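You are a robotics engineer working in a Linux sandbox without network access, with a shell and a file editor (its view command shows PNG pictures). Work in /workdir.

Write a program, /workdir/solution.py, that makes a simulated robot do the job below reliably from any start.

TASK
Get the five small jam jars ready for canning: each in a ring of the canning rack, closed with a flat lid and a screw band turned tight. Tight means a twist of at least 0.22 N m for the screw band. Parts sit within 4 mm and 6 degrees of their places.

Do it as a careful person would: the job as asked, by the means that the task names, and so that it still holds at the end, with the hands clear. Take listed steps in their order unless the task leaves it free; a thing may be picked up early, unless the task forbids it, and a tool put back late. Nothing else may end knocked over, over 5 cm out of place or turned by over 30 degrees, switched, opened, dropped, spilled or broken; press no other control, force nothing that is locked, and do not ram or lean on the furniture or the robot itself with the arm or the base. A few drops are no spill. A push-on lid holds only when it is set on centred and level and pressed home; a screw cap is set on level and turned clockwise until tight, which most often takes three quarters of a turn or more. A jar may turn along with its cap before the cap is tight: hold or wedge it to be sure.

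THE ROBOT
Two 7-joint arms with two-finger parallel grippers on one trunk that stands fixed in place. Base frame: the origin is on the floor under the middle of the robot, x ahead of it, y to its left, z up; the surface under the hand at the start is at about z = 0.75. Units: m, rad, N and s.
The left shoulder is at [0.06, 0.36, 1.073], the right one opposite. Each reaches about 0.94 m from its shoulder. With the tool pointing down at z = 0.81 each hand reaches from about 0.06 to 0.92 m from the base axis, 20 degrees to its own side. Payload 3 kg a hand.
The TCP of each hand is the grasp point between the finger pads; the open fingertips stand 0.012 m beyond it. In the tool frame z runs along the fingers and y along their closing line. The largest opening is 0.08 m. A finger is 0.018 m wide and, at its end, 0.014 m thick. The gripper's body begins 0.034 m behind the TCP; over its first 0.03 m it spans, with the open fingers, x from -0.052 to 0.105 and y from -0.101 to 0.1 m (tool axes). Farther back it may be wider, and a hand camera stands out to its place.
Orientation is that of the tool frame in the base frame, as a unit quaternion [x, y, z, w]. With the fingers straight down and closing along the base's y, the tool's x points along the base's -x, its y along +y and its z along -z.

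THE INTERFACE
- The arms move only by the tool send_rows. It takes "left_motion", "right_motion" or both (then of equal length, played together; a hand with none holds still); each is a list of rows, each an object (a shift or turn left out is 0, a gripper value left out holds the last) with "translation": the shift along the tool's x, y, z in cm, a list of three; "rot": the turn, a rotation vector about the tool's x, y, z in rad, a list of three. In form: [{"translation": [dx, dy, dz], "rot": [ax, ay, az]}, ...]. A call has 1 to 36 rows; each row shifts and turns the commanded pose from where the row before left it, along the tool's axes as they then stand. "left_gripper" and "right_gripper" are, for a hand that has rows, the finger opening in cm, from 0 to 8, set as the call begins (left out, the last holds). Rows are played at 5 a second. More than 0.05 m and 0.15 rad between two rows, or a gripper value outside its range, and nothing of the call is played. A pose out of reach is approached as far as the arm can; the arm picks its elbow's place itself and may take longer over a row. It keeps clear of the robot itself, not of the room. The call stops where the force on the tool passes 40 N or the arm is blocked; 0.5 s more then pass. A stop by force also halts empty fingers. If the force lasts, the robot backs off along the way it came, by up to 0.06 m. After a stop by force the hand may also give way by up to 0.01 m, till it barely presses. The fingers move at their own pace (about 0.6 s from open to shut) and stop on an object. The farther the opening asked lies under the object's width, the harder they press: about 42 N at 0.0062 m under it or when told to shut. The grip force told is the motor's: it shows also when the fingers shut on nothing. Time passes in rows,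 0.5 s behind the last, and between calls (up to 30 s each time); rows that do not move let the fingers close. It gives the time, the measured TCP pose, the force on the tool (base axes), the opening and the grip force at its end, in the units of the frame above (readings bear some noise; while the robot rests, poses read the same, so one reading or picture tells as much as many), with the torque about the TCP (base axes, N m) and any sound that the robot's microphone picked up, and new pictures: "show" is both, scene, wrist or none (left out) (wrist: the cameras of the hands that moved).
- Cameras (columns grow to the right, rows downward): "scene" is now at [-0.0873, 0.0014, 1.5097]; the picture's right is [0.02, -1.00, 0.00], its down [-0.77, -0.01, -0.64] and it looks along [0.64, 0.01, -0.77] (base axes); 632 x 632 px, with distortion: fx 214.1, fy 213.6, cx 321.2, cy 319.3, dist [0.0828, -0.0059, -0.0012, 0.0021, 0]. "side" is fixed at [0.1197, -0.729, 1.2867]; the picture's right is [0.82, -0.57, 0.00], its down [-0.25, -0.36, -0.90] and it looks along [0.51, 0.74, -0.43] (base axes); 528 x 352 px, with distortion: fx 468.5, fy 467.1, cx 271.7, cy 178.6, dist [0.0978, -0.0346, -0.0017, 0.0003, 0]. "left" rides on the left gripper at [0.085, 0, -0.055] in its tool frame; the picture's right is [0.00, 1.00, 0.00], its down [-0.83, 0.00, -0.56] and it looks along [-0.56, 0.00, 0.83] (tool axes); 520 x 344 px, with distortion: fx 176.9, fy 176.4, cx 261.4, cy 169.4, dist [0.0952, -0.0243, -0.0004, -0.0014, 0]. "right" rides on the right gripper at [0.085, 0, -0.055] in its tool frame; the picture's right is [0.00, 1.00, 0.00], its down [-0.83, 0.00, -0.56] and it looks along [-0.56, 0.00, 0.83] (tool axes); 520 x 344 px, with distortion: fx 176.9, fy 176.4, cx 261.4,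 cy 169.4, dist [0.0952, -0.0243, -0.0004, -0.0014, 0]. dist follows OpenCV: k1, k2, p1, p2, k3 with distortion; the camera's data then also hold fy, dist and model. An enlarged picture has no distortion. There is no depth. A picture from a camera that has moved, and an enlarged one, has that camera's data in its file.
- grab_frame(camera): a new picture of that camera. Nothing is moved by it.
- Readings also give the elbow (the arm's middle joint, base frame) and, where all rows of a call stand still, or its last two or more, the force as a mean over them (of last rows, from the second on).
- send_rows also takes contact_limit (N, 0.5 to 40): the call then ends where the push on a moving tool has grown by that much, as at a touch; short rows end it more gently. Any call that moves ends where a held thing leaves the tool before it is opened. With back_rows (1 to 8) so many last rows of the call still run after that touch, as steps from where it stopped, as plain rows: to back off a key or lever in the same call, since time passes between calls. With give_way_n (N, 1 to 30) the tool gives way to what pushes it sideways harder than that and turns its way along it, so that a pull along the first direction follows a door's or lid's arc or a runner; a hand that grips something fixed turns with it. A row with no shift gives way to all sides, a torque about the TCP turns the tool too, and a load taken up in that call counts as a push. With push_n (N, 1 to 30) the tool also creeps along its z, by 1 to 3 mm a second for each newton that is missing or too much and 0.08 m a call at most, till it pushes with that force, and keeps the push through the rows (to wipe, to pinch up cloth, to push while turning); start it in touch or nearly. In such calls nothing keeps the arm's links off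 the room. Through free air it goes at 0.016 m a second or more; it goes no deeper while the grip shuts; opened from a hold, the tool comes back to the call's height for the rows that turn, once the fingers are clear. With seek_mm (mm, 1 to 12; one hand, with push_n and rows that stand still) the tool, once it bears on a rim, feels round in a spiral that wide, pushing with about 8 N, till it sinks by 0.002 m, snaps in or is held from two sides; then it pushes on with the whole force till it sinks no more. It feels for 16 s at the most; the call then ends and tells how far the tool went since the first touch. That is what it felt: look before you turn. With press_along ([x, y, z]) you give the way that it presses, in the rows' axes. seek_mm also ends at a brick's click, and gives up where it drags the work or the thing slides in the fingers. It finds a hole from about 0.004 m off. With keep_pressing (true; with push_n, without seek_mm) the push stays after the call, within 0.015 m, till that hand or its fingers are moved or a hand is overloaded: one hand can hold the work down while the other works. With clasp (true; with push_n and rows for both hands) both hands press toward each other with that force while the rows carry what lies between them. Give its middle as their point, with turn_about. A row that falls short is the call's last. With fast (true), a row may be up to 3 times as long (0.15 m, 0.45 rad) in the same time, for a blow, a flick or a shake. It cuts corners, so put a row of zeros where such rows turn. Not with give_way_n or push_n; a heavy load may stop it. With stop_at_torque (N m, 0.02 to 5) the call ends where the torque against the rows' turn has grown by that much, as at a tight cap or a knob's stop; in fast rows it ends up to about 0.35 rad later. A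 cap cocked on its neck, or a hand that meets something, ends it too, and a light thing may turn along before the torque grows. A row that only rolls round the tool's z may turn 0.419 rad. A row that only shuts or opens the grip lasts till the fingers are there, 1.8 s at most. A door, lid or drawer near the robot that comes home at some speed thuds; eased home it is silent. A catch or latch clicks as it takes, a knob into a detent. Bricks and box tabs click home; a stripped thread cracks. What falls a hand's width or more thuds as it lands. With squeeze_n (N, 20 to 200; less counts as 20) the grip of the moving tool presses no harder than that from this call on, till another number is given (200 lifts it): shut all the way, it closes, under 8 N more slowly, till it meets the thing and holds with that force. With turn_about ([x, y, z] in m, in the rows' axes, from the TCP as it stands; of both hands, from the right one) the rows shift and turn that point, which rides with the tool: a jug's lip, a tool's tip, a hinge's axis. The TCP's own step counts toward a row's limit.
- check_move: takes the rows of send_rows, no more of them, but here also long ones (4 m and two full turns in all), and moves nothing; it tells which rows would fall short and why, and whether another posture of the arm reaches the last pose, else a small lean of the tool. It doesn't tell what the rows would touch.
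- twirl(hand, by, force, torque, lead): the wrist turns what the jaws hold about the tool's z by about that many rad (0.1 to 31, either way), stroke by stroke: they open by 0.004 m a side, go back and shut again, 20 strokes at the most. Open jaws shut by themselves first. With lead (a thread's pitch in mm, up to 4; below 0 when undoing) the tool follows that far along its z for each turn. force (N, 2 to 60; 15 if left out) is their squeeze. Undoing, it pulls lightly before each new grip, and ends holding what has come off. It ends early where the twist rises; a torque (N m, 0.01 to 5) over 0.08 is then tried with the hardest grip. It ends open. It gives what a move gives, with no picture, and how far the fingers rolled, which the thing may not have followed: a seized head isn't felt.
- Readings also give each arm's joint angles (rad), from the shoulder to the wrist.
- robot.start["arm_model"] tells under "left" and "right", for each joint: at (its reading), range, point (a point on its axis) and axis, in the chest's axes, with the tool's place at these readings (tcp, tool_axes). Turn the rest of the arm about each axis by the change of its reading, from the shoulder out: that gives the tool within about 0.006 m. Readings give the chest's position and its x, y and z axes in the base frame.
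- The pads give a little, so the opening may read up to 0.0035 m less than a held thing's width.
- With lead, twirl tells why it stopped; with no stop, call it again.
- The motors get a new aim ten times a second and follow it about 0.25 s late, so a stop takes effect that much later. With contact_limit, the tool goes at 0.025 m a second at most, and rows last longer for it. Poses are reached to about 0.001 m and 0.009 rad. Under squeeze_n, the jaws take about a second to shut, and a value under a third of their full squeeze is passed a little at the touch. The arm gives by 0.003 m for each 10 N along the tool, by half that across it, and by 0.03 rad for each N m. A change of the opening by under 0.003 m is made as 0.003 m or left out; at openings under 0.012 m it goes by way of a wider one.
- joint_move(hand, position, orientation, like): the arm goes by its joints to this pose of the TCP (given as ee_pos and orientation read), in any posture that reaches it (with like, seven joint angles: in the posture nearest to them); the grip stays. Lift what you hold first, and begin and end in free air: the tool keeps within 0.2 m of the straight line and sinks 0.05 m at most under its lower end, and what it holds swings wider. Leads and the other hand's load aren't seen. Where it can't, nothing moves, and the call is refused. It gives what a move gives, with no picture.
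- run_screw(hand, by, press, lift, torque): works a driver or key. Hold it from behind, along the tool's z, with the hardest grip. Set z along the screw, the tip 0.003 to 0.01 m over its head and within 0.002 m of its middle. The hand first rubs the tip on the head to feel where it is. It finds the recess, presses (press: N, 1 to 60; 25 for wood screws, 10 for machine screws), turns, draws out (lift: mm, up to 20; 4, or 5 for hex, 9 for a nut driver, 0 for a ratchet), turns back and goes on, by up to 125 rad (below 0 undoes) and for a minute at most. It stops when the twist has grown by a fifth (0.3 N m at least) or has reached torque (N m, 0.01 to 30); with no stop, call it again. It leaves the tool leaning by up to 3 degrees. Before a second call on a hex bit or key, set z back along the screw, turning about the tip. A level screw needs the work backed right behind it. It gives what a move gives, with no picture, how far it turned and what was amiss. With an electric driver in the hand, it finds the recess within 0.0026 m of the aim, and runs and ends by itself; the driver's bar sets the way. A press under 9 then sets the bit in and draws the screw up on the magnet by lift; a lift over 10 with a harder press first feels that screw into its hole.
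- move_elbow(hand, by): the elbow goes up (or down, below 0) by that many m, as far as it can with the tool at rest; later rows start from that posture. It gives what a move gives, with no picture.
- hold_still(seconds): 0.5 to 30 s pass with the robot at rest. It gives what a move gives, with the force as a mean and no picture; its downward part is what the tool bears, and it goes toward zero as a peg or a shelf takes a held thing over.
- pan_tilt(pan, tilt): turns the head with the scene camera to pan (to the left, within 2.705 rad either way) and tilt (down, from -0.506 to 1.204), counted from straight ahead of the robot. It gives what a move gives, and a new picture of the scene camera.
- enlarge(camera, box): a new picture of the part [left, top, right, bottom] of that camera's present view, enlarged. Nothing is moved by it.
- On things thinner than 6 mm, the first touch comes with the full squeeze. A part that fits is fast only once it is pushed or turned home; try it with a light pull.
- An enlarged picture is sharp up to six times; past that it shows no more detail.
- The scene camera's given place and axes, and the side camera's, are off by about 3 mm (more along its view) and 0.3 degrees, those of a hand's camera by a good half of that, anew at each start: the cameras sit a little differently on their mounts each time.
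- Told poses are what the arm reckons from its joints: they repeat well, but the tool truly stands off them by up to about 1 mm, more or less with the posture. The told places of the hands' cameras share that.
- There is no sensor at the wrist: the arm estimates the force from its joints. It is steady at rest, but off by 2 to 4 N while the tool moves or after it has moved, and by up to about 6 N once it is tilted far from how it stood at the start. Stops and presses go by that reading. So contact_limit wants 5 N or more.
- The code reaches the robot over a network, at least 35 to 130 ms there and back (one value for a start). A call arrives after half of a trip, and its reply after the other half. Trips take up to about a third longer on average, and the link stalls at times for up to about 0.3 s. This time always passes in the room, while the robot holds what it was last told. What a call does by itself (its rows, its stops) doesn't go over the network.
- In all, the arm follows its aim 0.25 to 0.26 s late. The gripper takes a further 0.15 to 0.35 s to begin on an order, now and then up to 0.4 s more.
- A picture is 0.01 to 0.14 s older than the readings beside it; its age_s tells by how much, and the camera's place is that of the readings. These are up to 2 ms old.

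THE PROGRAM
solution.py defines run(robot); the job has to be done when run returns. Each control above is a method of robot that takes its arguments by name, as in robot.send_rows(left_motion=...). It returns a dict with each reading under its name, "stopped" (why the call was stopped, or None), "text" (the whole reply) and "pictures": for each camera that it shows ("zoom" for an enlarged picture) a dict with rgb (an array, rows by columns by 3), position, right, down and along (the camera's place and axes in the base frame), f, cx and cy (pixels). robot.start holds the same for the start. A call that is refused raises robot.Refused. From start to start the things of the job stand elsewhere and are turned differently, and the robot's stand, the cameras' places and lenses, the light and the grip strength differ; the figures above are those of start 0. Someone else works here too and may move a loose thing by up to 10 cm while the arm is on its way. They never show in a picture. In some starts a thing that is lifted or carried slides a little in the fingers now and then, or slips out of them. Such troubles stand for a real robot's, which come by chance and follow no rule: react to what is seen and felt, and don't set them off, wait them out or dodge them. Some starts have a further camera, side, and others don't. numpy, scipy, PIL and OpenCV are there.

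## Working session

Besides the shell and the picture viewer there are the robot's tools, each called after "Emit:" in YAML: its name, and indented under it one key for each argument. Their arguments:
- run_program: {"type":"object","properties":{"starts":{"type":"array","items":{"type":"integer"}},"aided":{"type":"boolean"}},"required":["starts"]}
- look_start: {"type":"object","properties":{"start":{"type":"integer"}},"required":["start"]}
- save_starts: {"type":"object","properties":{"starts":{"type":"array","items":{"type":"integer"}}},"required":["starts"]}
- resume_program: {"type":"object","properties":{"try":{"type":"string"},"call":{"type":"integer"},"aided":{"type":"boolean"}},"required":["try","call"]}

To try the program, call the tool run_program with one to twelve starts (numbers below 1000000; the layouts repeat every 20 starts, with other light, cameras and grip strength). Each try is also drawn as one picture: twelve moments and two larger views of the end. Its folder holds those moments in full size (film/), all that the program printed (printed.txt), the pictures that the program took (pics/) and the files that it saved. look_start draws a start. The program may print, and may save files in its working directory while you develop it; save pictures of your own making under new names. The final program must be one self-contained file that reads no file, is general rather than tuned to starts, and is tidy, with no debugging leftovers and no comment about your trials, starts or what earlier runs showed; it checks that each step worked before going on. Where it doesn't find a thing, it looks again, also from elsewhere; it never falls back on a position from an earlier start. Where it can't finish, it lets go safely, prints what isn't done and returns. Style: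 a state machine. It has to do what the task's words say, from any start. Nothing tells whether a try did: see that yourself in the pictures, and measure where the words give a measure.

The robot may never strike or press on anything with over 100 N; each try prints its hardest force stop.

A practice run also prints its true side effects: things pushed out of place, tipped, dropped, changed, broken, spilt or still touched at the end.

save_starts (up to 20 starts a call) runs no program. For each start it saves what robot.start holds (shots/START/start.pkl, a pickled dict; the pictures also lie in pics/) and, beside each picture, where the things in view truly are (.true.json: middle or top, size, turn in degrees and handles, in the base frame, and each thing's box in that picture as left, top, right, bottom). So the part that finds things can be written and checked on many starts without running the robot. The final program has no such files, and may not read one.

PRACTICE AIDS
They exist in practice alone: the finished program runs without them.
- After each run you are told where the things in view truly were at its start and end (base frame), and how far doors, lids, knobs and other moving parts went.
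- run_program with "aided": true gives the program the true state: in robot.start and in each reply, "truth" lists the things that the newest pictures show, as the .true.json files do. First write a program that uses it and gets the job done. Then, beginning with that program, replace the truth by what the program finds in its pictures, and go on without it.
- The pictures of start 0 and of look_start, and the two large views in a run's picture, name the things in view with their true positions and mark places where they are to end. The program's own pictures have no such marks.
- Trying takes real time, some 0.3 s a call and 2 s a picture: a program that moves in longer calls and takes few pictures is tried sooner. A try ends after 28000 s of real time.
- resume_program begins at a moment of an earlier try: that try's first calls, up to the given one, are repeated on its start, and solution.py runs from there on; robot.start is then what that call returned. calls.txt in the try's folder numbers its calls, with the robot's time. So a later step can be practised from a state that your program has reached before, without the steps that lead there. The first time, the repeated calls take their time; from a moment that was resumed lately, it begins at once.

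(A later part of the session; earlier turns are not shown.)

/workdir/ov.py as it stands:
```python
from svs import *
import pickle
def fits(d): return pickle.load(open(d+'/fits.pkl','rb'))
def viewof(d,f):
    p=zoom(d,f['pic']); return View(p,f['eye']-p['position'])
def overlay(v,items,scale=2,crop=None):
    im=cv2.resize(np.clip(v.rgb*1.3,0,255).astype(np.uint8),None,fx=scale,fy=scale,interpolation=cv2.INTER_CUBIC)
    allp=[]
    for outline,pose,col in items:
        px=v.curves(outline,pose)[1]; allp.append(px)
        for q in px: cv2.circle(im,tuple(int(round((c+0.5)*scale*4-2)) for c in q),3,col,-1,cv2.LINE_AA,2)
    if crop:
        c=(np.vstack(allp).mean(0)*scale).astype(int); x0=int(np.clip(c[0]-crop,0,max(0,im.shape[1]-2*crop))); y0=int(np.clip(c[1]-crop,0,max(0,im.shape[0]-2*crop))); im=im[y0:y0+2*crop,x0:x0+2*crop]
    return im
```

Emit:
run_program:
  starts: [181,183,184,185,186,190,191,194,197,198]

```text
start 181: the program ran to its end; ended at 1232 s after 665 calls; force stops 0; side effects: none; picture: runs/024_start181/film.png
truly, at the start (base frame, m): canning rack middle [0.705, 0.086, 0.774], turned -90.0 degrees; small jam jar middle [0.766, 0.266, 0.799], turned -115.0 degrees; flat lid middle [0.548, -0.005, 0.781], turned -90.0 degrees; small jam jar middle [0.572, 0.435, 0.799], turned -175.0 degrees; flat lid middle [0.547, -0.08, 0.781], turned -90.0 degrees; small jam jar middle [0.698, 0.468, 0.799], turned -93.0 degrees; flat lid middle [0.547, -0.155, 0.781], turned -90.0 degrees; small jam jar middle [0.661, 0.25, 0.799], turned 23.0 degrees; flat lid middle [0.546, -0.23, 0.781], turned -90.0 degrees; small jam jar middle [0.449, 0.304, 0.778], turned 87.0 degrees; flat lid middle [0.546, -0.305, 0.781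], turned -90.0 degrees; screw band middle [0.779, -0.104, 0.769], turned -90.0 degrees; screw band middle [0.806, -0.305, 0.769], turned -3.0 degrees; screw band middle [0.609, -0.406, 0.757], turned -52.0 degrees; screw band middle [0.695, -0.142, 0.769], turned -84.0 degrees; screw band middle [0.71, -0.409, 0.757], turned -61.0 degrees
truly, at the end (base frame, m): canning rack middle [0.705, 0.086, 0.774], turned -90.0 degrees; small jam jar middle [0.728, 0.015, 0.803], turned -55.0 degrees; flat lid middle [0.779, 0.085, 0.84], turned 28.0 degrees; small jam jar middle [0.646, 0.129, 0.803], turned -97.0 degrees; flat lid middle [0.728, 0.156, 0.84], turned 56.0 degrees; small jam jar middle [0.646, 0.043, 0.803], turned -133.0 degrees; flat lid middle [0.728, 0.015, 0.84], turned 28.0 degrees; small jam jar middle [0.728, 0.156, 0.803], turned 118.0 degrees; flat lid middle [0.646, 0.129, 0.84], turned 71.0 degrees; small jam jar middle [0.779, 0.085, 0.803], turned -26.0 degrees; flat lid middle [0.646, 0.043, 0.84], turned -37.0 degrees; screw band middle [0.728, 0.015, 0.836], turned 154.0 degrees; screw band middle [0.646, 0.043, 0.836], turned 158.0 degrees; screw band middle [0.779, 0.085, 0.836], turned 180.0 degrees; screw band middle [0.728, 0.156, 0.836], turned -167.0 degrees; screw band middle [0.646, 0.129, 0.836], turned -162.0 degrees
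Trouble: the closed jar has slipped out
Trouble: the fingers met something at the closed jar
Trouble: the fingers met something at the closed jar
All five jars stand closed in the rack.

start 183: the program ran to its end; ended at 1063 s after 627 calls; force stops 0; side effects: none; picture: runs/024_start183/film.png
truly, at the start (base frame, m): canning rack middle [0.727, 0.131, 0.774], turned -91.0 degrees; small jam jar middle [0.747, 0.34, 0.799], turned 79.0 degrees; flat lid middle [0.568, 0.043, 0.781], turned -91.0 degrees; small jam jar middle [0.718, 0.426, 0.799], turned 68.0 degrees; flat lid middle [0.567, -0.032, 0.781], turned -91.0 degrees; small jam jar middle [0.79, 0.532, 0.799], turned -31.0 degrees; flat lid middle [0.565, -0.107, 0.781], turned -91.0 degrees; small jam jar middle [0.662, 0.322, 0.799], turned -74.0 degrees; flat lid middle [0.563, -0.182, 0.781], turned -91.0 degrees; small jam jar middle [0.592, 0.411, 0.799], turned 57.0 degrees; flat lid middle [0.561, -0.257, 0.781], turned -91.0 degrees; screw band middle [0.798, -0.061, 0.769], turned -91.0 degrees; screw band middle [0.8, -0.355, 0.757], turned 153.0 degrees; screw band middle [0.652, -0.296, 0.769], turned 72.0 degrees; screw band middle [0.658, -0.033, 0.769], turned -63.0 degrees; screw band middle [0.647, -0.179, 0.769], turned 113.0 degrees
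truly, at the end (base frame, m): canning rack middle [0.728, 0.131, 0.774], turned -91.0 degrees; small jam jar middle [0.749, 0.06, 0.803], turned 119.0 degrees; flat lid middle [0.802, 0.128, 0.84], turned -2.0 degrees; small jam jar middle [0.669, 0.176, 0.803], turned 104.0 degrees; flat lid middle [0.752, 0.2, 0.84], turned 7.0 degrees; small jam jar middle [0.666, 0.089, 0.803], turned 18.0 degrees; flat lid middle [0.749, 0.06, 0.84], turned 11.0 degrees; small jam jar middle [0.802, 0.129, 0.803], turned -35.0 degrees; flat lid middle [0.669, 0.176, 0.84], turned 22.0 degrees; small jam jar middle [0.751, 0.2, 0.803], turned 90.0 degrees; flat lid middle [0.666, 0.089, 0.84], turned 50.0 degrees; screw band middle [0.669, 0.176, 0.836], turned -128.0 degrees; screw band middle [0.666, 0.089, 0.836], turned 87.0 degrees; screw band middle [0.749, 0.06, 0.836], turned -167.0 degrees; screw band middle [0.751, 0.2, 0.836], turned 117.0 degrees; screw band middle [0.802, 0.129, 0.836], turned -69.0 degrees
Trouble: the fingers did not shut on the band
All five jars stand closed in the rack.

start 184: the program ran to its end; ended at 1138 s after 628 calls; force stops 0; side effects: none; picture: runs/024_start184/film.png
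truly, at the start (base frame, m): canning rack middle [0.76, 0.039, 0.774], turned -91.0 degrees; small jam jar middle [0.835, 0.243, 0.799], turned -99.0 degrees; flat lid middle [0.602, -0.05, 0.781], turned -91.0 degrees; small jam jar middle [0.536, 0.178, 0.792], turned -125.0 degrees; flat lid middle [0.6, -0.125, 0.781], turned -91.0 degrees; small jam jar middle [0.847, 0.338, 0.799], turned 79.0 degrees; flat lid middle [0.599, -0.2, 0.781], turned -91.0 degrees; small jam jar middle [0.683, 0.204, 0.799], turned 104.0 degrees; flat lid middle [0.597, -0.275, 0.781], turned -91.0 degrees; small jam jar middle [0.666, 0.418, 0.799], turned -47.0 degrees; flat lid middle [0.596, -0.35, 0.781], turned -91.0 degrees; screw band middle [0.825, -0.164, 0.769], turned -177.0 degrees; screw band middle [0.856, -0.285, 0.769], turned 92.0 degrees; screw band middle [0.793, -0.376, 0.769], turned 37.0 degrees; screw band middle [0.71, -0.139, 0.769], turned 96.0 degrees; screw band middle [0.687, -0.259, 0.769], turned -179.0 degrees
truly, at the end (base frame, m): canning rack middle [0.76, 0.039, 0.774], turned -91.0 degrees; small jam jar middle [0.701, 0.084, 0.803], turned 162.0 degrees; flat lid middle [0.834, 0.039, 0.84], turned 90.0 degrees; small jam jar middle [0.834, 0.039, 0.803], turned 0.0 degrees; flat lid middle [0.785, 0.111, 0.84], turned 56.0 degrees; small jam jar middle [0.7, -0.003, 0.803], turned 6.0 degrees; flat lid middle [0.782, -0.032, 0.84], turned 48.0 degrees; small jam jar middle [0.785, 0.111, 0.803], turned -162.0 degrees; flat lid middle [0.701, 0.083, 0.84], turned 78.0 degrees; small jam jar middle [0.783, -0.032, 0.803], turned 13.0 degrees; flat lid middle [0.701, -0.003, 0.84], turned 85.0 degrees; screw band middle [0.783, -0.032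, 0.836], turned 61.0 degrees; screw band middle [0.7, -0.003, 0.836], turned 141.0 degrees; screw band middle [0.701, 0.084, 0.836], turned -62.0 degrees; screw band middle [0.834, 0.039, 0.836], turned -47.0 degrees; screw band middle [0.785, 0.111, 0.836], turned 63.0 degrees
Trouble: the jar is not where it stood
Trouble: the lid has slipped out
All five jars stand closed in the rack.

start 185: the program ran to its end; ended at 1035 s after 608 calls; force stops 0; side effects: none; picture: runs/024_start185/film.png
truly, at the start (base frame, m): canning rack middle [0.693, 0.004, 0.774], turned -89.0 degrees; small jam jar middle [0.775, 0.172, 0.799], turned 0.0 degrees; flat lid middle [0.538, -0.09, 0.781], turned -89.0 degrees; small jam jar middle [0.756, 0.276, 0.799], turned 161.0 degrees; flat lid middle [0.539, -0.165, 0.781], turned -89.0 degrees; small jam jar middle [0.51, 0.265, 0.799], turned 22.0 degrees; flat lid middle [0.54, -0.24, 0.781], turned -89.0 degrees; small jam jar middle [0.624, 0.17, 0.799], turned 154.0 degrees; flat lid middle [0.541, -0.315, 0.781], turned -89.0 degrees; small jam jar middle [0.632, 0.385, 0.799], turned -147.0 degrees; flat lid middle [0.542, -0.39, 0.781], turned -89.0 degrees; screw band middle [0.771, -0.185, 0.769], turned -89.0 degrees; screw band middle [0.784, -0.288, 0.769], turned 96.0 degrees; screw band middle [0.644, -0.465, 0.757], turned 154.0 degrees; screw band middle [0.646, -0.201, 0.769], turned 32.0 degrees; screw band middle [0.696, -0.375, 0.769], turned -8.0 degrees
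truly, at the end (base frame, m): canning rack middle [0.693, 0.004, 0.774], turned -89.0 degrees; small jam jar middle [0.716, 0.074, 0.803], turned -13.0 degrees; flat lid middle [0.768, 0.004, 0.84], turned 23.0 degrees; small jam jar middle [0.634, 0.047, 0.803], turned -125.0 degrees; flat lid middle [0.717, -0.066, 0.84], turned 39.0 degrees; small jam jar middle [0.717, -0.066, 0.803], turned 94.0 degrees; flat lid middle [0.715, 0.075, 0.84], turned -40.0 degrees; small jam jar middle [0.769, 0.005, 0.803], turned -140.0 degrees; flat lid middle [0.634, -0.039, 0.84], turned 60.0 degrees; small jam jar middle [0.634, -0.04, 0.803], turned -86.0 degrees; flat lid middle [0.634, 0.047, 0.84], turned 72.0 degrees; screw band middle [0.634, -0.04, 0.836], turned 158.0 degrees; screw band middle [0.634, 0.047, 0.836], turned -22.0 degrees; screw band middle [0.717, -0.066, 0.836], turned 115.0 degrees; screw band middle [0.769, 0.005, 0.836], turned -85.0 degrees; screw band middle [0.716, 0.074, 0.836], turned 146.0 degrees
Trouble: the closed jar has slipped out
All five jars stand closed in the rack.

start 186: the program ran to its end; ended at 1579 s after 979 calls; force stops 2, the hardest at 40 N; side effects: none; picture: runs/024_start186/film.png
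truly, at the start (base frame, m): canning rack middle [0.708, -0.036, 0.774], turned -92.0 degrees; small jam jar middle [0.728, 0.134, 0.799], turned 14.0 degrees; flat lid middle [0.548, -0.121, 0.781], turned -92.0 degrees; small jam jar middle [0.706, 0.341, 0.799], turned -90.0 degrees; flat lid middle [0.545, -0.196, 0.781], turned -92.0 degrees; small jam jar middle [0.45, 0.145, 0.777], turned 94.0 degrees; flat lid middle [0.542, -0.271, 0.781], turned -92.0 degrees; small jam jar middle [0.627, 0.164, 0.799], turned -129.0 degrees; flat lid middle [0.539, -0.346, 0.781], turned -92.0 degrees; small jam jar middle [0.615, 0.34, 0.799], turned -137.0 degrees; flat lid middle [0.536, -0.421, 0.781], turned -92.0 degrees; screw band middle [0.776, -0.228, 0.769], turned -92.0 degrees; screw band middle [0.612, -0.326, 0.769], turned 180.0 degrees; screw band middle [0.66, -0.479, 0.765], turned -81.0 degrees; screw band middle [0.636, -0.243, 0.769], turned -21.0 degrees; screw band middle [0.772, -0.506, 0.757], turned -46.0 degrees
truly, at the end (base frame, m): canning rack middle [0.708, -0.036, 0.774], turned -92.0 degrees; small jam jar middle [0.728, 0.134, 0.799], turned 14.0 degrees; flat lid middle [0.383, -0.169, 0.824], turned 170.0 degrees; small jam jar middle [0.706, 0.341, 0.799], turned -90.0 degrees; flat lid middle [0.545, -0.196, 0.781], turned -92.0 degrees; small jam jar middle [0.45, 0.145, 0.777], turned 94.0 degrees; flat lid middle [0.542, -0.271, 0.781], turned -92.0 degrees; small jam jar middle [0.383, -0.168, 0.787], turned 85.0 degrees; flat lid middle [0.539, -0.346, 0.781], turned -92.0 degrees; small jam jar middle [0.615, 0.34, 0.799], turned -137.0 degrees; flat lid middle [0.536, -0.421, 0.781], turned -92.0 degrees; screw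 band middle [0.776, -0.228, 0.769], turned -92.0 degrees; screw band middle [0.612, -0.326, 0.769], turned 180.0 degrees; screw band middle [0.66, -0.479, 0.765], turned -81.0 degrees; screw band middle [0.383, -0.168, 0.82], turned -48.0 degrees; screw band middle [0.772, -0.506, 0.757], turned -46.0 degrees
Trouble: the open jar is not where it was
Trouble: the left hand did not get through: None
Trouble: the left hand did not get through: None
Trouble: the left hand did not get through: None
Trouble: the left hand did not get through: None
Trouble: the left hand did not get through: None
Trouble: the left hand did not get through: None
Trouble: the left hand did not get through: None
Trouble: the left hand did not get through: None
Trouble: the left hand did not get through: None
Trouble: the left hand did not get through: None
Trouble: the left hand did not get through: None
Trouble: the left hand did not get through: None
Trouble: the left hand did not get through: None
Trouble: the left hand did not get through: None
Trouble: the left hand did not get through: None
Trouble: the left hand did not get through: None
Trouble: the left hand did not get through: None
Trouble: the left hand did not get through: None
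Trouble: the left hand did not get through: None
Trouble: the left hand did not get through: None
Trouble: the left hand did not get through: None
Trouble: the left hand did not get through: None
Trouble: the left hand did not get through: None
Trouble: the left hand did not get through: None
Not done: 5 of the jars are not closed and in the rack.

start 190: the program ran to its end; ended at 1045 s after 583 calls; force stops 0; side effects: none; picture: runs/024_start190/film.png
truly, at the start (base frame, m): canning rack middle [0.706, -0.016, 0.774], turned -177.0 degrees; small jam jar middle [0.757, 0.163, 0.799], turned -116.0 degrees; flat lid middle [0.535, -0.106, 0.781], turned -91.0 degrees; small jam jar middle [0.788, 0.27, 0.799], turned -47.0 degrees; flat lid middle [0.534, -0.181, 0.781], turned -91.0 degrees; small jam jar middle [0.758, 0.387, 0.799], turned 86.0 degrees; flat lid middle [0.533, -0.256, 0.781], turned -91.0 degrees; small jam jar middle [0.64, 0.19, 0.799], turned -49.0 degrees; flat lid middle [0.531, -0.331, 0.781], turned -91.0 degrees; small jam jar middle [0.443, -0.06, 0.778], turned -92.0 degrees; flat lid middle [0.53, -0.406, 0.781], turned -91.0 degrees; screw band middle [0.741, -0.197, 0.769], turned 142.0 degrees; screw band middle [0.773, -0.488, 0.757], turned 145.0 degrees; screw band middle [0.608, -0.346, 0.769], turned 166.0 degrees; screw band middle [0.617, -0.229, 0.769], turned 34.0 degrees; screw band middle [0.666, -0.445, 0.769], turned -36.0 degrees
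truly, at the end (base frame, m): canning rack middle [0.706, -0.016, 0.774], turned -177.0 degrees; small jam jar middle [0.708, -0.089, 0.803], turned -66.0 degrees; flat lid middle [0.778, -0.035, 0.84], turned 0.0 degrees; small jam jar middle [0.659, 0.043, 0.803], turned 41.0 degrees; flat lid middle [0.746, 0.047, 0.84], turned 73.0 degrees; small jam jar middle [0.638, -0.042, 0.803], turned 119.0 degrees; flat lid middle [0.709, -0.089, 0.84], turned 20.0 degrees; small jam jar middle [0.746, 0.048, 0.803], turned 61.0 degrees; flat lid middle [0.659, 0.043, 0.84], turned 77.0 degrees; small jam jar middle [0.778, -0.035, 0.803], turned -105.0 degrees; flat lid middle [0.638, -0.042, 0.84], turned 42.0 degrees; screw band middle [0.708, -0.089, 0.836], turned -3.0 degrees; screw band middle [0.638, -0.042, 0.836], turned 62.0 degrees; screw band middle [0.746, 0.048, 0.836], turned 74.0 degrees; screw band middle [0.778, -0.035, 0.836], turned -122.0 degrees; screw band middle [0.659, 0.043, 0.836], turned 146.0 degrees
All five jars stand closed in the rack.

start 191: the program ran to its end; ended at 1101 s after 636 calls; force stops 0; side effects: none; picture: runs/024_start191/film.png
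truly, at the start (base frame, m): canning rack middle [0.755, 0.131, 0.774], turned -90.0 degrees; small jam jar middle [0.815, 0.311, 0.799], turned -115.0 degrees; flat lid middle [0.598, 0.039, 0.781], turned -90.0 degrees; small jam jar middle [0.832, 0.42, 0.799], turned -119.0 degrees; flat lid middle [0.598, -0.036, 0.781], turned -90.0 degrees; small jam jar middle [0.807, 0.612, 0.777], turned 172.0 degrees; flat lid middle [0.598, -0.111, 0.781], turned -90.0 degrees; small jam jar middle [0.723, 0.333, 0.799], turned 26.0 degrees; flat lid middle [0.598, -0.186, 0.781], turned -90.0 degrees; small jam jar middle [0.7, 0.432, 0.799], turned 47.0 degrees; flat lid middle [0.598, -0.261, 0.781], turned -90.0 degrees; screw band middle [0.794, -0.055, 0.769], turned -2.0 degrees; screw band middle [0.747, -0.342, 0.757], turned -115.0 degrees; screw band middle [0.664, -0.322, 0.764], turned 93.0 degrees; screw band middle [0.678, -0.071, 0.769], turned 30.0 degrees; screw band middle [0.691, -0.243, 0.769], turned -44.0 degrees
truly, at the end (base frame, m): canning rack middle [0.755, 0.131, 0.774], turned -90.0 degrees; small jam jar middle [0.778, 0.061, 0.803], turned -156.0 degrees; flat lid middle [0.83, 0.131, 0.84], turned -78.0 degrees; small jam jar middle [0.696, 0.087, 0.803], turned -176.0 degrees; flat lid middle [0.778, 0.061, 0.84], turned -79.0 degrees; small jam jar middle [0.696, 0.174, 0.803], turned -40.0 degrees; flat lid middle [0.779, 0.201, 0.84], turned 59.0 degrees; small jam jar middle [0.83, 0.13, 0.803], turned -14.0 degrees; flat lid middle [0.696, 0.087, 0.84], turned -69.0 degrees; small jam jar middle [0.779, 0.201, 0.803], turned 123.0 degrees; flat lid middle [0.697, 0.174, 0.84], turned 77.0 degrees; screw band middle [0.696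, 0.087, 0.836], turned -133.0 degrees; screw band middle [0.696, 0.174, 0.836], turned 74.0 degrees; screw band middle [0.778, 0.061, 0.836], turned -83.0 degrees; screw band middle [0.83, 0.13, 0.836], turned 140.0 degrees; screw band middle [0.779, 0.201, 0.836], turned -160.0 degrees
Trouble: the fingers did not shut on the band
All five jars stand closed in the rack.

start 194: the program ran to its end; ended at 1027 s after 624 calls; force stops 0; side effects: none; picture: runs/024_start194/film.png
truly, at the start (base frame, m): canning rack middle [0.733, 0.124, 0.774], turned -94.0 degrees; small jam jar middle [0.824, 0.298, 0.799], turned 121.0 degrees; flat lid middle [0.571, 0.042, 0.781], turned -94.0 degrees; small jam jar middle [0.578, 0.295, 0.799], turned -130.0 degrees; flat lid middle [0.566, -0.033, 0.781], turned -94.0 degrees; small jam jar middle [0.77, 0.453, 0.799], turned -138.0 degrees; flat lid middle [0.561, -0.108, 0.781], turned -94.0 degrees; small jam jar middle [0.676, 0.318, 0.799], turned -77.0 degrees; flat lid middle [0.556, -0.183, 0.781], turned -94.0 degrees; small jam jar middle [0.646, 0.469, 0.799], turned 129.0 degrees; flat lid middle [0.551, -0.257, 0.781], turned -94.0 degrees; screw band middle [0.778, -0.034, 0.769], turned -178.0 degrees; screw band middle [0.764, -0.136, 0.769], turned 26.0 degrees; screw band middle [0.663, -0.197, 0.769], turned 98.0 degrees; screw band middle [0.695, -0.043, 0.769], turned 87.0 degrees; screw band middle [0.694, -0.324, 0.765], turned -147.0 degrees
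truly, at the end (base frame, m): canning rack middle [0.733, 0.124, 0.774], turned -94.0 degrees; small jam jar middle [0.753, 0.052, 0.803], turned -178.0 degrees; flat lid middle [0.809, 0.119, 0.84], turned 35.0 degrees; small jam jar middle [0.809, 0.119, 0.803], turned -47.0 degrees; flat lid middle [0.762, 0.193, 0.84], turned 33.0 degrees; small jam jar middle [0.672, 0.084, 0.803], turned -84.0 degrees; flat lid middle [0.753, 0.052, 0.84], turned 28.0 degrees; small jam jar middle [0.762, 0.193, 0.803], turned -4.0 degrees; flat lid middle [0.678, 0.171, 0.84], turned 38.0 degrees; small jam jar middle [0.678, 0.17, 0.803], turned -174.0 degrees; flat lid middle [0.671, 0.084, 0.84], turned 45.0 degrees; screw band middle [0.753, 0.052, 0.836], turned -29.0 degrees; screw band middle [0.672, 0.084, 0.836], turned -139.0 degrees; screw band middle [0.762, 0.193, 0.836], turned -32.0 degrees; screw band middle [0.809, 0.119, 0.836], turned -66.0 degrees; screw band middle [0.678, 0.17, 0.836], turned 169.0 degrees
Trouble: the lid has slipped out
All five jars stand closed in the rack.

start 197: the program ran to its end; ended at 991 s after 568 calls; force stops 0; side effects: none; picture: runs/024_start197/film.png
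truly, at the start (base frame, m): canning rack middle [0.747, -0.05, 0.774], turned -92.0 degrees; small jam jar middle [0.797, 0.115, 0.799], turned -151.0 degrees; flat lid middle [0.587, -0.136, 0.781], turned -92.0 degrees; small jam jar middle [0.792, 0.223, 0.799], turned -103.0 degrees; flat lid middle [0.584, -0.211, 0.781], turned -92.0 degrees; small jam jar middle [0.785, 0.332, 0.799], turned 116.0 degrees; flat lid middle [0.581, -0.286, 0.781], turned -92.0 degrees; small jam jar middle [0.676, 0.12, 0.799], turned 111.0 degrees; flat lid middle [0.578, -0.361, 0.781], turned -92.0 degrees; small jam jar middle [0.622, 0.3, 0.799], turned 132.0 degrees; flat lid middle [0.576, -0.436, 0.781], turned -92.0 degrees; screw band middle [0.815, -0.243, 0.769], turned -92.0 degrees; screw band middle [0.684, -0.503, 0.764], turned -83.0 degrees; screw band middle [0.806, -0.382, 0.769], turned 149.0 degrees; screw band middle [0.67, -0.241, 0.769], turned -178.0 degrees; screw band middle [0.653, -0.395, 0.769], turned -124.0 degrees
truly, at the end (base frame, m): canning rack middle [0.747, -0.05, 0.774], turned -92.0 degrees; small jam jar middle [0.768, -0.121, 0.803], turned -50.0 degrees; flat lid middle [0.821, -0.052, 0.84], turned 66.0 degrees; small jam jar middle [0.69, -0.004, 0.803], turned -15.0 degrees; flat lid middle [0.774, 0.018, 0.84], turned 115.0 degrees; small jam jar middle [0.685, -0.091, 0.803], turned -146.0 degrees; flat lid middle [0.768, -0.121, 0.84], turned 71.0 degrees; small jam jar middle [0.821, -0.052, 0.803], turned -141.0 degrees; flat lid middle [0.69, -0.004, 0.84], turned 76.0 degrees; small jam jar middle [0.773, 0.019, 0.803], turned -90.0 degrees; flat lid middle [0.685, -0.092, 0.84], turned 100.0 degrees; screw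 band middle [0.69, -0.004, 0.836], turned 57.0 degrees; screw band middle [0.768, -0.121, 0.836], turned 102.0 degrees; screw band middle [0.685, -0.091, 0.836], turned 84.0 degrees; screw band middle [0.821, -0.052, 0.836], turned 74.0 degrees; screw band middle [0.773, 0.019, 0.836], turned 171.0 degrees
All five jars stand closed in the rack.

start 198: the program ran to its end; ended at 3667 s after 900 calls; force stops 0; side effects: none; picture: runs/024_start198/film.png
truly, at the start (base frame, m): canning rack middle [0.747, 0.139, 0.774], turned -92.0 degrees; small jam jar middle [0.814, 0.317, 0.799], turned -117.0 degrees; flat lid middle [0.587, 0.053, 0.781], turned -92.0 degrees; small jam jar middle [0.574, 0.332, 0.799], turned 177.0 degrees; flat lid middle [0.584, -0.022, 0.781], turned -92.0 degrees; small jam jar middle [0.834, 0.539, 0.799], turned 139.0 degrees; flat lid middle [0.581, -0.097, 0.781], turned -92.0 degrees; small jam jar middle [0.718, 0.305, 0.799], turned 103.0 degrees; flat lid middle [0.578, -0.172, 0.781], turned -92.0 degrees; small jam jar middle [0.718, 0.524, 0.799], turned -97.0 degrees; flat lid middle [0.575, -0.247, 0.781], turned -92.0 degrees; screw band middle [0.815, -0.053, 0.769], turned -92.0 degrees; screw band middle [0.778, -0.162, 0.769], turned 83.0 degrees; screw band middle [0.705, -0.3, 0.766], turned 11.0 degrees; screw band middle [0.726, -0.048, 0.769], turned -95.0 degrees; screw band middle [0.684, -0.152, 0.769], turned -146.0 degrees
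truly, at the end (base frame, m): canning rack middle [0.747, 0.139, 0.774], turned -92.0 degrees; small jam jar middle [0.689, 0.184, 0.803], turned 34.0 degrees; flat lid middle [0.772, 0.209, 0.84], turned 70.0 degrees; small jam jar middle [0.773, 0.209, 0.803], turned -70.0 degrees; flat lid middle [0.821, 0.137, 0.84], turned 70.0 degrees; small jam jar middle [0.834, 0.539, 0.799], turned 139.0 degrees; flat lid middle [0.689, 0.183, 0.84], turned 119.0 degrees; small jam jar middle [0.821, 0.136, 0.803], turned -148.0 degrees; flat lid middle [0.579, -0.172, 0.781], turned -93.0 degrees; small jam jar middle [0.41, -0.05, 0.787], turned -158.0 degrees; flat lid middle [0.575, -0.247, 0.781], turned -92.0 degrees; screw band middle [0.815, -0.053, 0.769], turned -92.0 degrees; screw band middle [0.778, -0.162, 0.769], turned 83.0 degrees; screw band middle [0.689, 0.184, 0.836], turned -120.0 degrees; screw band middle [0.821, 0.136, 0.836], turned -140.0 degrees; screw band middle [0.773, 0.209, 0.836], turned 115.0 degrees
Trouble: the jar with a lid is not where it was
Trouble: the jar with a lid is not where it was
Trouble: the open jar is not where it was
Trouble: the jar with a lid is not where it was
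Trouble: the left hand did not get through: None
Trouble: the jar with a lid is not where it was
Trouble: the jar with a lid is not where it was
Trouble: the jar with a lid is not where it was
Trouble: the lid has slipped out
Trouble: the fingers did not shut on the open jar
Trouble: the jar with a lid is not where it was
Trouble: the jar with a lid is not where it was
Trouble: the jar with a lid is not where it was
Trouble: the fingers did not shut on the jar with a lid
Trouble: the jar with a lid is not where it was
Trouble: the jar with a lid is not where it was
Trouble: the jar with a lid is not where it was
Trouble: the jar with a lid is not where it was
Trouble: the open jar is not where it was
Trouble: the jar with a lid is not where it was
Trouble: the jar is not where it stood
Not done: 2 of the jars are not closed and in the rack.
```

```bash
cd /workdir && ls runs/024_start186 runs/024_start198 && cat lg.sh pk.py build.sh dev.py ed.py && wc -l runs/024_start186/calls.txt && sed -n 1,140p runs/024_start186/calls.txt | cut -c1-220
```

```text
runs/024_start186:
calls.txt
film
film.png
pics
printed.txt
solution.py

runs/024_start198:
calls.txt
film
film.png
pics
printed.txt
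solution.py
#!/bin/sh
# lg.sh RUN START [from-pattern] [n]: log lines
f=$(ls -d /workdir/runs/$1_start$2)/printed.txt
if [ -n "$3" ]; then grep -v '^$' $f | grep -m1 -A${4:-30} -- "$3" | sed -E "s/ +(left|right)_mean force.*//; s/ +(left|right) joints allow[^]]*]//" | cut -c1-${5:-210}; else grep -E '^(==|Trouble|Trace|end|All|Not)' $f | cut -c1-150 | awk '/^==/{printf "%s%s ",substr($2,1,5),$3;next}{print "\n  "$0}'; fi
# pk.py RUN_START:PIC[:name] ... -> v/a.png with the best fit of each outline drawn
from ov import *
import functools
F=functools.cache(fits); ims=[]; scale=float(sys.argv[1]); cols=int(sys.argv[2])
for a in sys.argv[3:]:
    r,k=a.split(':')[:2]; d='runs/'+r.replace('_','_start'); k=int(k)
    try: fs=[f for f in F(d) if f['pic']==k and 'res' in f]
    except Exception: fs=[]
    if fs: 
        v=viewof(d,fs[0]); top=max(f['res'][2] for f in fs)
        ims.append(overlay(v,[(globals()[f['name']],Pose(*f['res']),(0,255,0)) for f in fs if f['res'][2]==top or a.endswith(':all')],scale))
    else: ims.append(cv2.resize(zoom(d,k)['rgb'],None,fx=scale,fy=scale))
data.grid(ims,cols)
#!/bin/sh
cd /workdir && cat src/[a-y]_*.py > sol.py && cat sol.py $1 > solution.py


# ---- development only
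import pickle as _pk, time as _time, traceback as _tb
np.set_printoptions(precision=1, suppress=True, linewidth=220)
_D = dict(truth=None, n=0, pic=-1, fits=[], t=0, count={}, state='')
def _mm(v): return np.array2string(np.array(v) * 1000, precision=1, separator=',').replace(' ', '')
class _Spy:
    def __init__(s, robot): s._r = robot; s.start = robot.start; s.Refused = robot.Refused
    def __getattr__(s, name):
        def call(**kw):
            _D['n'] += 1
            r = getattr(s._r, name)(**kw)
            if r.get('truth'): _D['truth'] = r['truth']
            if 'time_s' in r: _D['t'] = r['time_s']
            if name == 'enlarge': _D['pic'] += 1
            snd = [l[:90] for l in r['text'].split('\n') if 'sound' in l.lower() or 'heard' in l.lower() or 'out of reach' in l]
            snd += [f'{k}={r[k]}' for k in r if k not in s.start and k not in ('truth', 'stopped', 'text', 'pictures') and 'allow a turn' not in k and 'mean force' not in k]
            if name == 'hold_still': print(f"    #{_D['n']} still Tl{r['left_torque'][2]} Tr{r['right_torque'][2]} Fr{r['right_contact_force']} w{r['right_gripper_width']*1000:.1f} g{r['right_gripper_force']}", *snd)
            if name == 'joint_move': print(f"    #{_D['n']} t{r['time_s']:.0f} joint_move {kw['hand']} p{_mm(r[kw['hand']+'_ee_pos'])} q{r[kw['hand']+'_joint angles'][2]:.1f}", r['stopped'] or '', *snd)
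            if name == 'send_rows':
                for h in ('left', 'right'):
                    if h + '_motion' in kw:
                        o = ' '.join(f"{k.split('_')[-1] if 'gripper' in k else k}={v:.1f}" for k, v in kw.items() if not k.endswith('motion') and k != 'turn_about')
                        st = (r['stopped'] or '').replace('the force on the tool changed by as much as was asked', 'TOUCH').replace("; the commanded pose now lies on the row's line", '')
                        print(f"    #{_D['n']} t{r['time_s']:.0f} {h[0]} n{len(kw[h+'_motion'])} {o} p{_mm(r[h+'_ee_pos'])} F{r[h+'_contact_force']} w{r[h+'_gripper_width']*1000:.1f} q{r[h+'_joint angles'][2]:.1f},{r[h+'_joint angles'][6]:.1f}", st, *snd)
            return r
        return call
def _wrap_state(name):
    f = getattr(Job, name)
    def g(self):
        print(f"== {name} #{_D['n']} t{_D['t']:.0f}"); _D['state'] = name; _D['count'][name] = _D['count'].get(name, 0) + 1
        try: return f(self)
        except Exception as e:
            if not isinstance(e, Trouble): print(_tb.format_exc())
            raise
    setattr(Job, name, g)
for _n in ('survey', 'inspect', 'fetch_jar', 'take_lid', 'put_lid', 'check_lid', 'take_band', 'hand_over', 'put_band', 'screw', 'tighten', 'rack', 'finish', 'search', 'recover', 'turn_over'):
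    if hasattr(Job, _n): _wrap_state(_n)
_fits = View.fits
_keys = dict(jar_mouth=('jar', .037), jar_side=('jar', .037), jar_neck=('jar', .037), closed_side=('jar', .037), lidded_top=('jar', .037), closed_top=('band', .070), lid_top=('lid', .002), band_top=('band', .0075), rack_plate=('rack', .012), band_bottom=('band', .0075), lid_bottom=('lid', .002))
def _fits2(self, outline, guesses, span, freedom, keep):
    rs = _fits(self, outline, guesses, span, freedom, keep); r = best(rs); nm = outline.__name__
    if self.rgb.shape[1] < 1000 and nm in _keys and _D['state'] != 'search':
        key, h = _keys[nm]; e = ''
        tt = [t for t in _D['truth'] or [] if key in t['name']]
        if tt:
            t = min(tt, key=lambda t: norm(r.point(h) - t['centre'])); e = f"err {_mm(r.point(h) - t['centre'])} tt{t['tilt']}"
        print(f"  fit pic{_D['pic']} {nm} q{r.quality:.2f} p{_mm(r.p)} tilt{r.tilt / DEG:.1f} {e}")
        _D['fits'].append(dict(pic=_D['pic'], eye=self.eye, name=nm, guess=(guesses[0].p, guesses[0].R), res=(r.p, r.R, r.quality), truth=_D['truth']))
    return rs
View.fits = _fits2
def _things(self): return [f"{n}:" + ' '.join(f"({x.pose.p[0]*100:.0f},{x.pose.p[1]*100:.0f} q{x.pose.quality*100:.0f})" for x in self.all(p)) for n, p in (('C', CLOSED_JAR), ('L', LIDDED_JAR), ('O', OPEN_JAR), ('B', BAND), ('l', LID)) if self.all(p)]
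_add = Survey.add
def _add2(self, view):
    _add(self, view); print(f"  add pic{_D['pic']}", *_things(self)); _D['fits'].append(dict(pic=_D['pic'], name='add', eye=view.eye, truth=_D['truth']))
Survey.add = _add2
_sv = Survey.__init__
def _survey(self, *a, **k):
    _sv(self, *a, **k)
    print(f"  survey pic{_D['pic']} rack{_mm(self.rack.p[:2])} q{self.rack.quality:.2f} racked{len(self.racked)}", *_things(self))
    _D['fits'].append(dict(pic=_D['pic'], name='survey', truth=_D['truth']))
Survey.__init__ = _survey
_plan = Job.plan
def _plan2(self, hands, part, *a, **k):
    p = _plan(self, hands, part, *a, **k); print(f"  plan {part.name} {p.hand.side} tilt{p.tilt/DEG:.0f} roll{p.hand.roll(p.pose)/DEG:.0f} cost{p.cost:.2f} stretch{p.hand.stretch(p.pose):.3f}"); return p
Job.plan = _plan2
_ih = Job.measure_load
def _ih2(self, hand, *a, **k):
    b = hand.load.in_hand; _ih(self, hand, *a, **k); c = hand.load.in_hand
    print(f"  inhand {hand.load.grip.name} p{_mm(c.p)} was{_mm(b.p)} tilt{(c.axis - b.axis) / DEG}")
Job.measure_load = _ih2
_cal = Job.calibrate
def _cal2(self, hand):
    new = hand.camera_error is None; _cal(self, hand)
    if new: print('  calib', hand.side, _mm(hand.camera_error))
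Job.calibrate = _cal2
MAX_TROUBLES = 8; MAX_TIME = 1750
def run(robot):
    t0 = _time.time()
    try: Job(_Spy(robot)).run()
    except Exception: print(_tb.format_exc())
    _pk.dump(_D['fits'], open('fits.pkl', 'wb'))
    print('end', _D['n'], _D['t'], round(_time.time() - t0)); print('\n' * 4000)
def sub(p,*pairs):
    s=open(p).read()
    for a,b in zip(pairs[::2],pairs[1::2]):
        assert s.count(a)==1,(p,a,s.count(a)); s=s.replace(a,b)
    open(p,'w').write(s)
979 runs/024_start186/calls.txt
1 2.4 s joint_move
2 4.4 s joint_move
3 5.5 s pan_tilt
4 5.6 s enlarge
5 5.8 s enlarge
6 5.9 s enlarge
7 15.9 s joint_move
8 17.1 s send_rows
9 17.2 s enlarge
10 37.8 s send_rows
11 39.0 s send_rows
12 41.6 s joint_move
13 41.7 s enlarge
14 41.8 s enlarge
15 41.9 s enlarge
16 49.5 s joint_move
17 50.9 s send_rows
18 51.0 s enlarge
19 52.7 s send_rows
20 55.5 s send_rows
21 57.2 s send_rows
22 58.4 s send_rows
23 62.5 s send_rows
24 64.9 s send_rows
25 66.1 s send_rows
26 67.3 s send_rows
27 68.8 s send_rows
28 72.0 s joint_move
29 75.0 s joint_move
30 76.2 s send_rows
31 76.3 s enlarge
32 82.9 s send_rows
33 83.0 s enlarge
34 85.8 s send_rows
35 85.9 s enlarge
36 88.9 s send_rows
37 89.0 s enlarge
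38 90.6 s send_rows
39 92.4 s send_rows
40 94.2 s send_rows
41 95.4 s send_rows
42 98.4 s send_rows
43 98.5 s enlarge
44 100.3 s send_rows
45 101.1 s send_rows
46 101.9 s send_rows
47 102.7 s send_rows
48 103.9 s send_rows
49 104.8 s send_rows
50 104.9 s enlarge
51 108.2 s send_rows
52 108.3 s enlarge
53 109.9 s send_rows
54 111.7 s send_rows
55 113.6 s send_rows
56 114.8 s send_rows
57 121.5 s send_rows
58 121.6 s enlarge
59 123.3 s send_rows
60 124.2 s send_rows
61 126.2 s send_rows
62 134.0 s send_rows
63 134.8 s send_rows
64 136.0 s send_rows
65 137.0 s send_rows
66 140.2 s send_rows
67 141.0 s send_rows
68 141.1 s enlarge
69 142.1 s send_rows
70 143.9 s send_rows
71 145.7 s send_rows
72 153.3 s send_rows
73 154.2 s send_rows
74 155.2 s send_rows
75 156.0 s send_rows
76 159.1 s send_rows
77 160.5 s send_rows
78 162.5 s joint_move
79 163.7 s send_rows
80 163.8 s enlarge
81 164.8 s send_rows
82 166.6 s send_rows
83 168.3 s send_rows
84 173.9 s send_rows
85 174.7 s send_rows
86 175.9 s send_rows
87 176.9 s send_rows
88 178.5 s send_rows
89 179.3 s send_rows
90 179.4 s enlarge
91 182.4 s send_rows
92 183.2 s send_rows
93 184.4 s send_rows
94 185.6 s send_rows
95 186.8 s send_rows
96 189.6 s joint_move
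97 190.6 s send_rows
98 194.2 s joint_move
99 194.3 s enlarge
100 194.5 s enlarge
101 194.6 s enlarge
102 200.9 s joint_move
103 202.2 s send_rows
104 202.3 s enlarge
105 203.8 s send_rows
106 206.6 s send_rows
107 208.3 s send_rows
108 209.6 s send_rows
109 210.8 s send_rows
110 213.4 s send_rows
111 214.6 s send_rows
112 215.8 s send_rows
113 217.2 s send_rows
114 217.3 s enlarge
115 218.7 s send_rows
116 221.0 s send_rows
117 221.8 s send_rows
118 221.9 s enlarge
119 223.0 s send_rows
120 224.8 s send_rows
121 226.6 s send_rows
122 233.0 s send_rows
123 234.5 s send_rows
124 236.3 s send_rows
125 237.1 s send_rows
126 239.0 s send_rows
127 239.8 s send_rows
128 240.1 s enlarge
129 243.1 s send_rows
130 243.9 s send_rows
131 245.1 s send_rows
132 246.2 s send_rows
133 247.4 s send_rows
134 250.1 s joint_move
135 251.1 s send_rows
136 254.4 s joint_move
137 254.5 s enlarge
138 254.7 s enlarge
139 254.8 s enlarge
140 262.1 s joint_move
```

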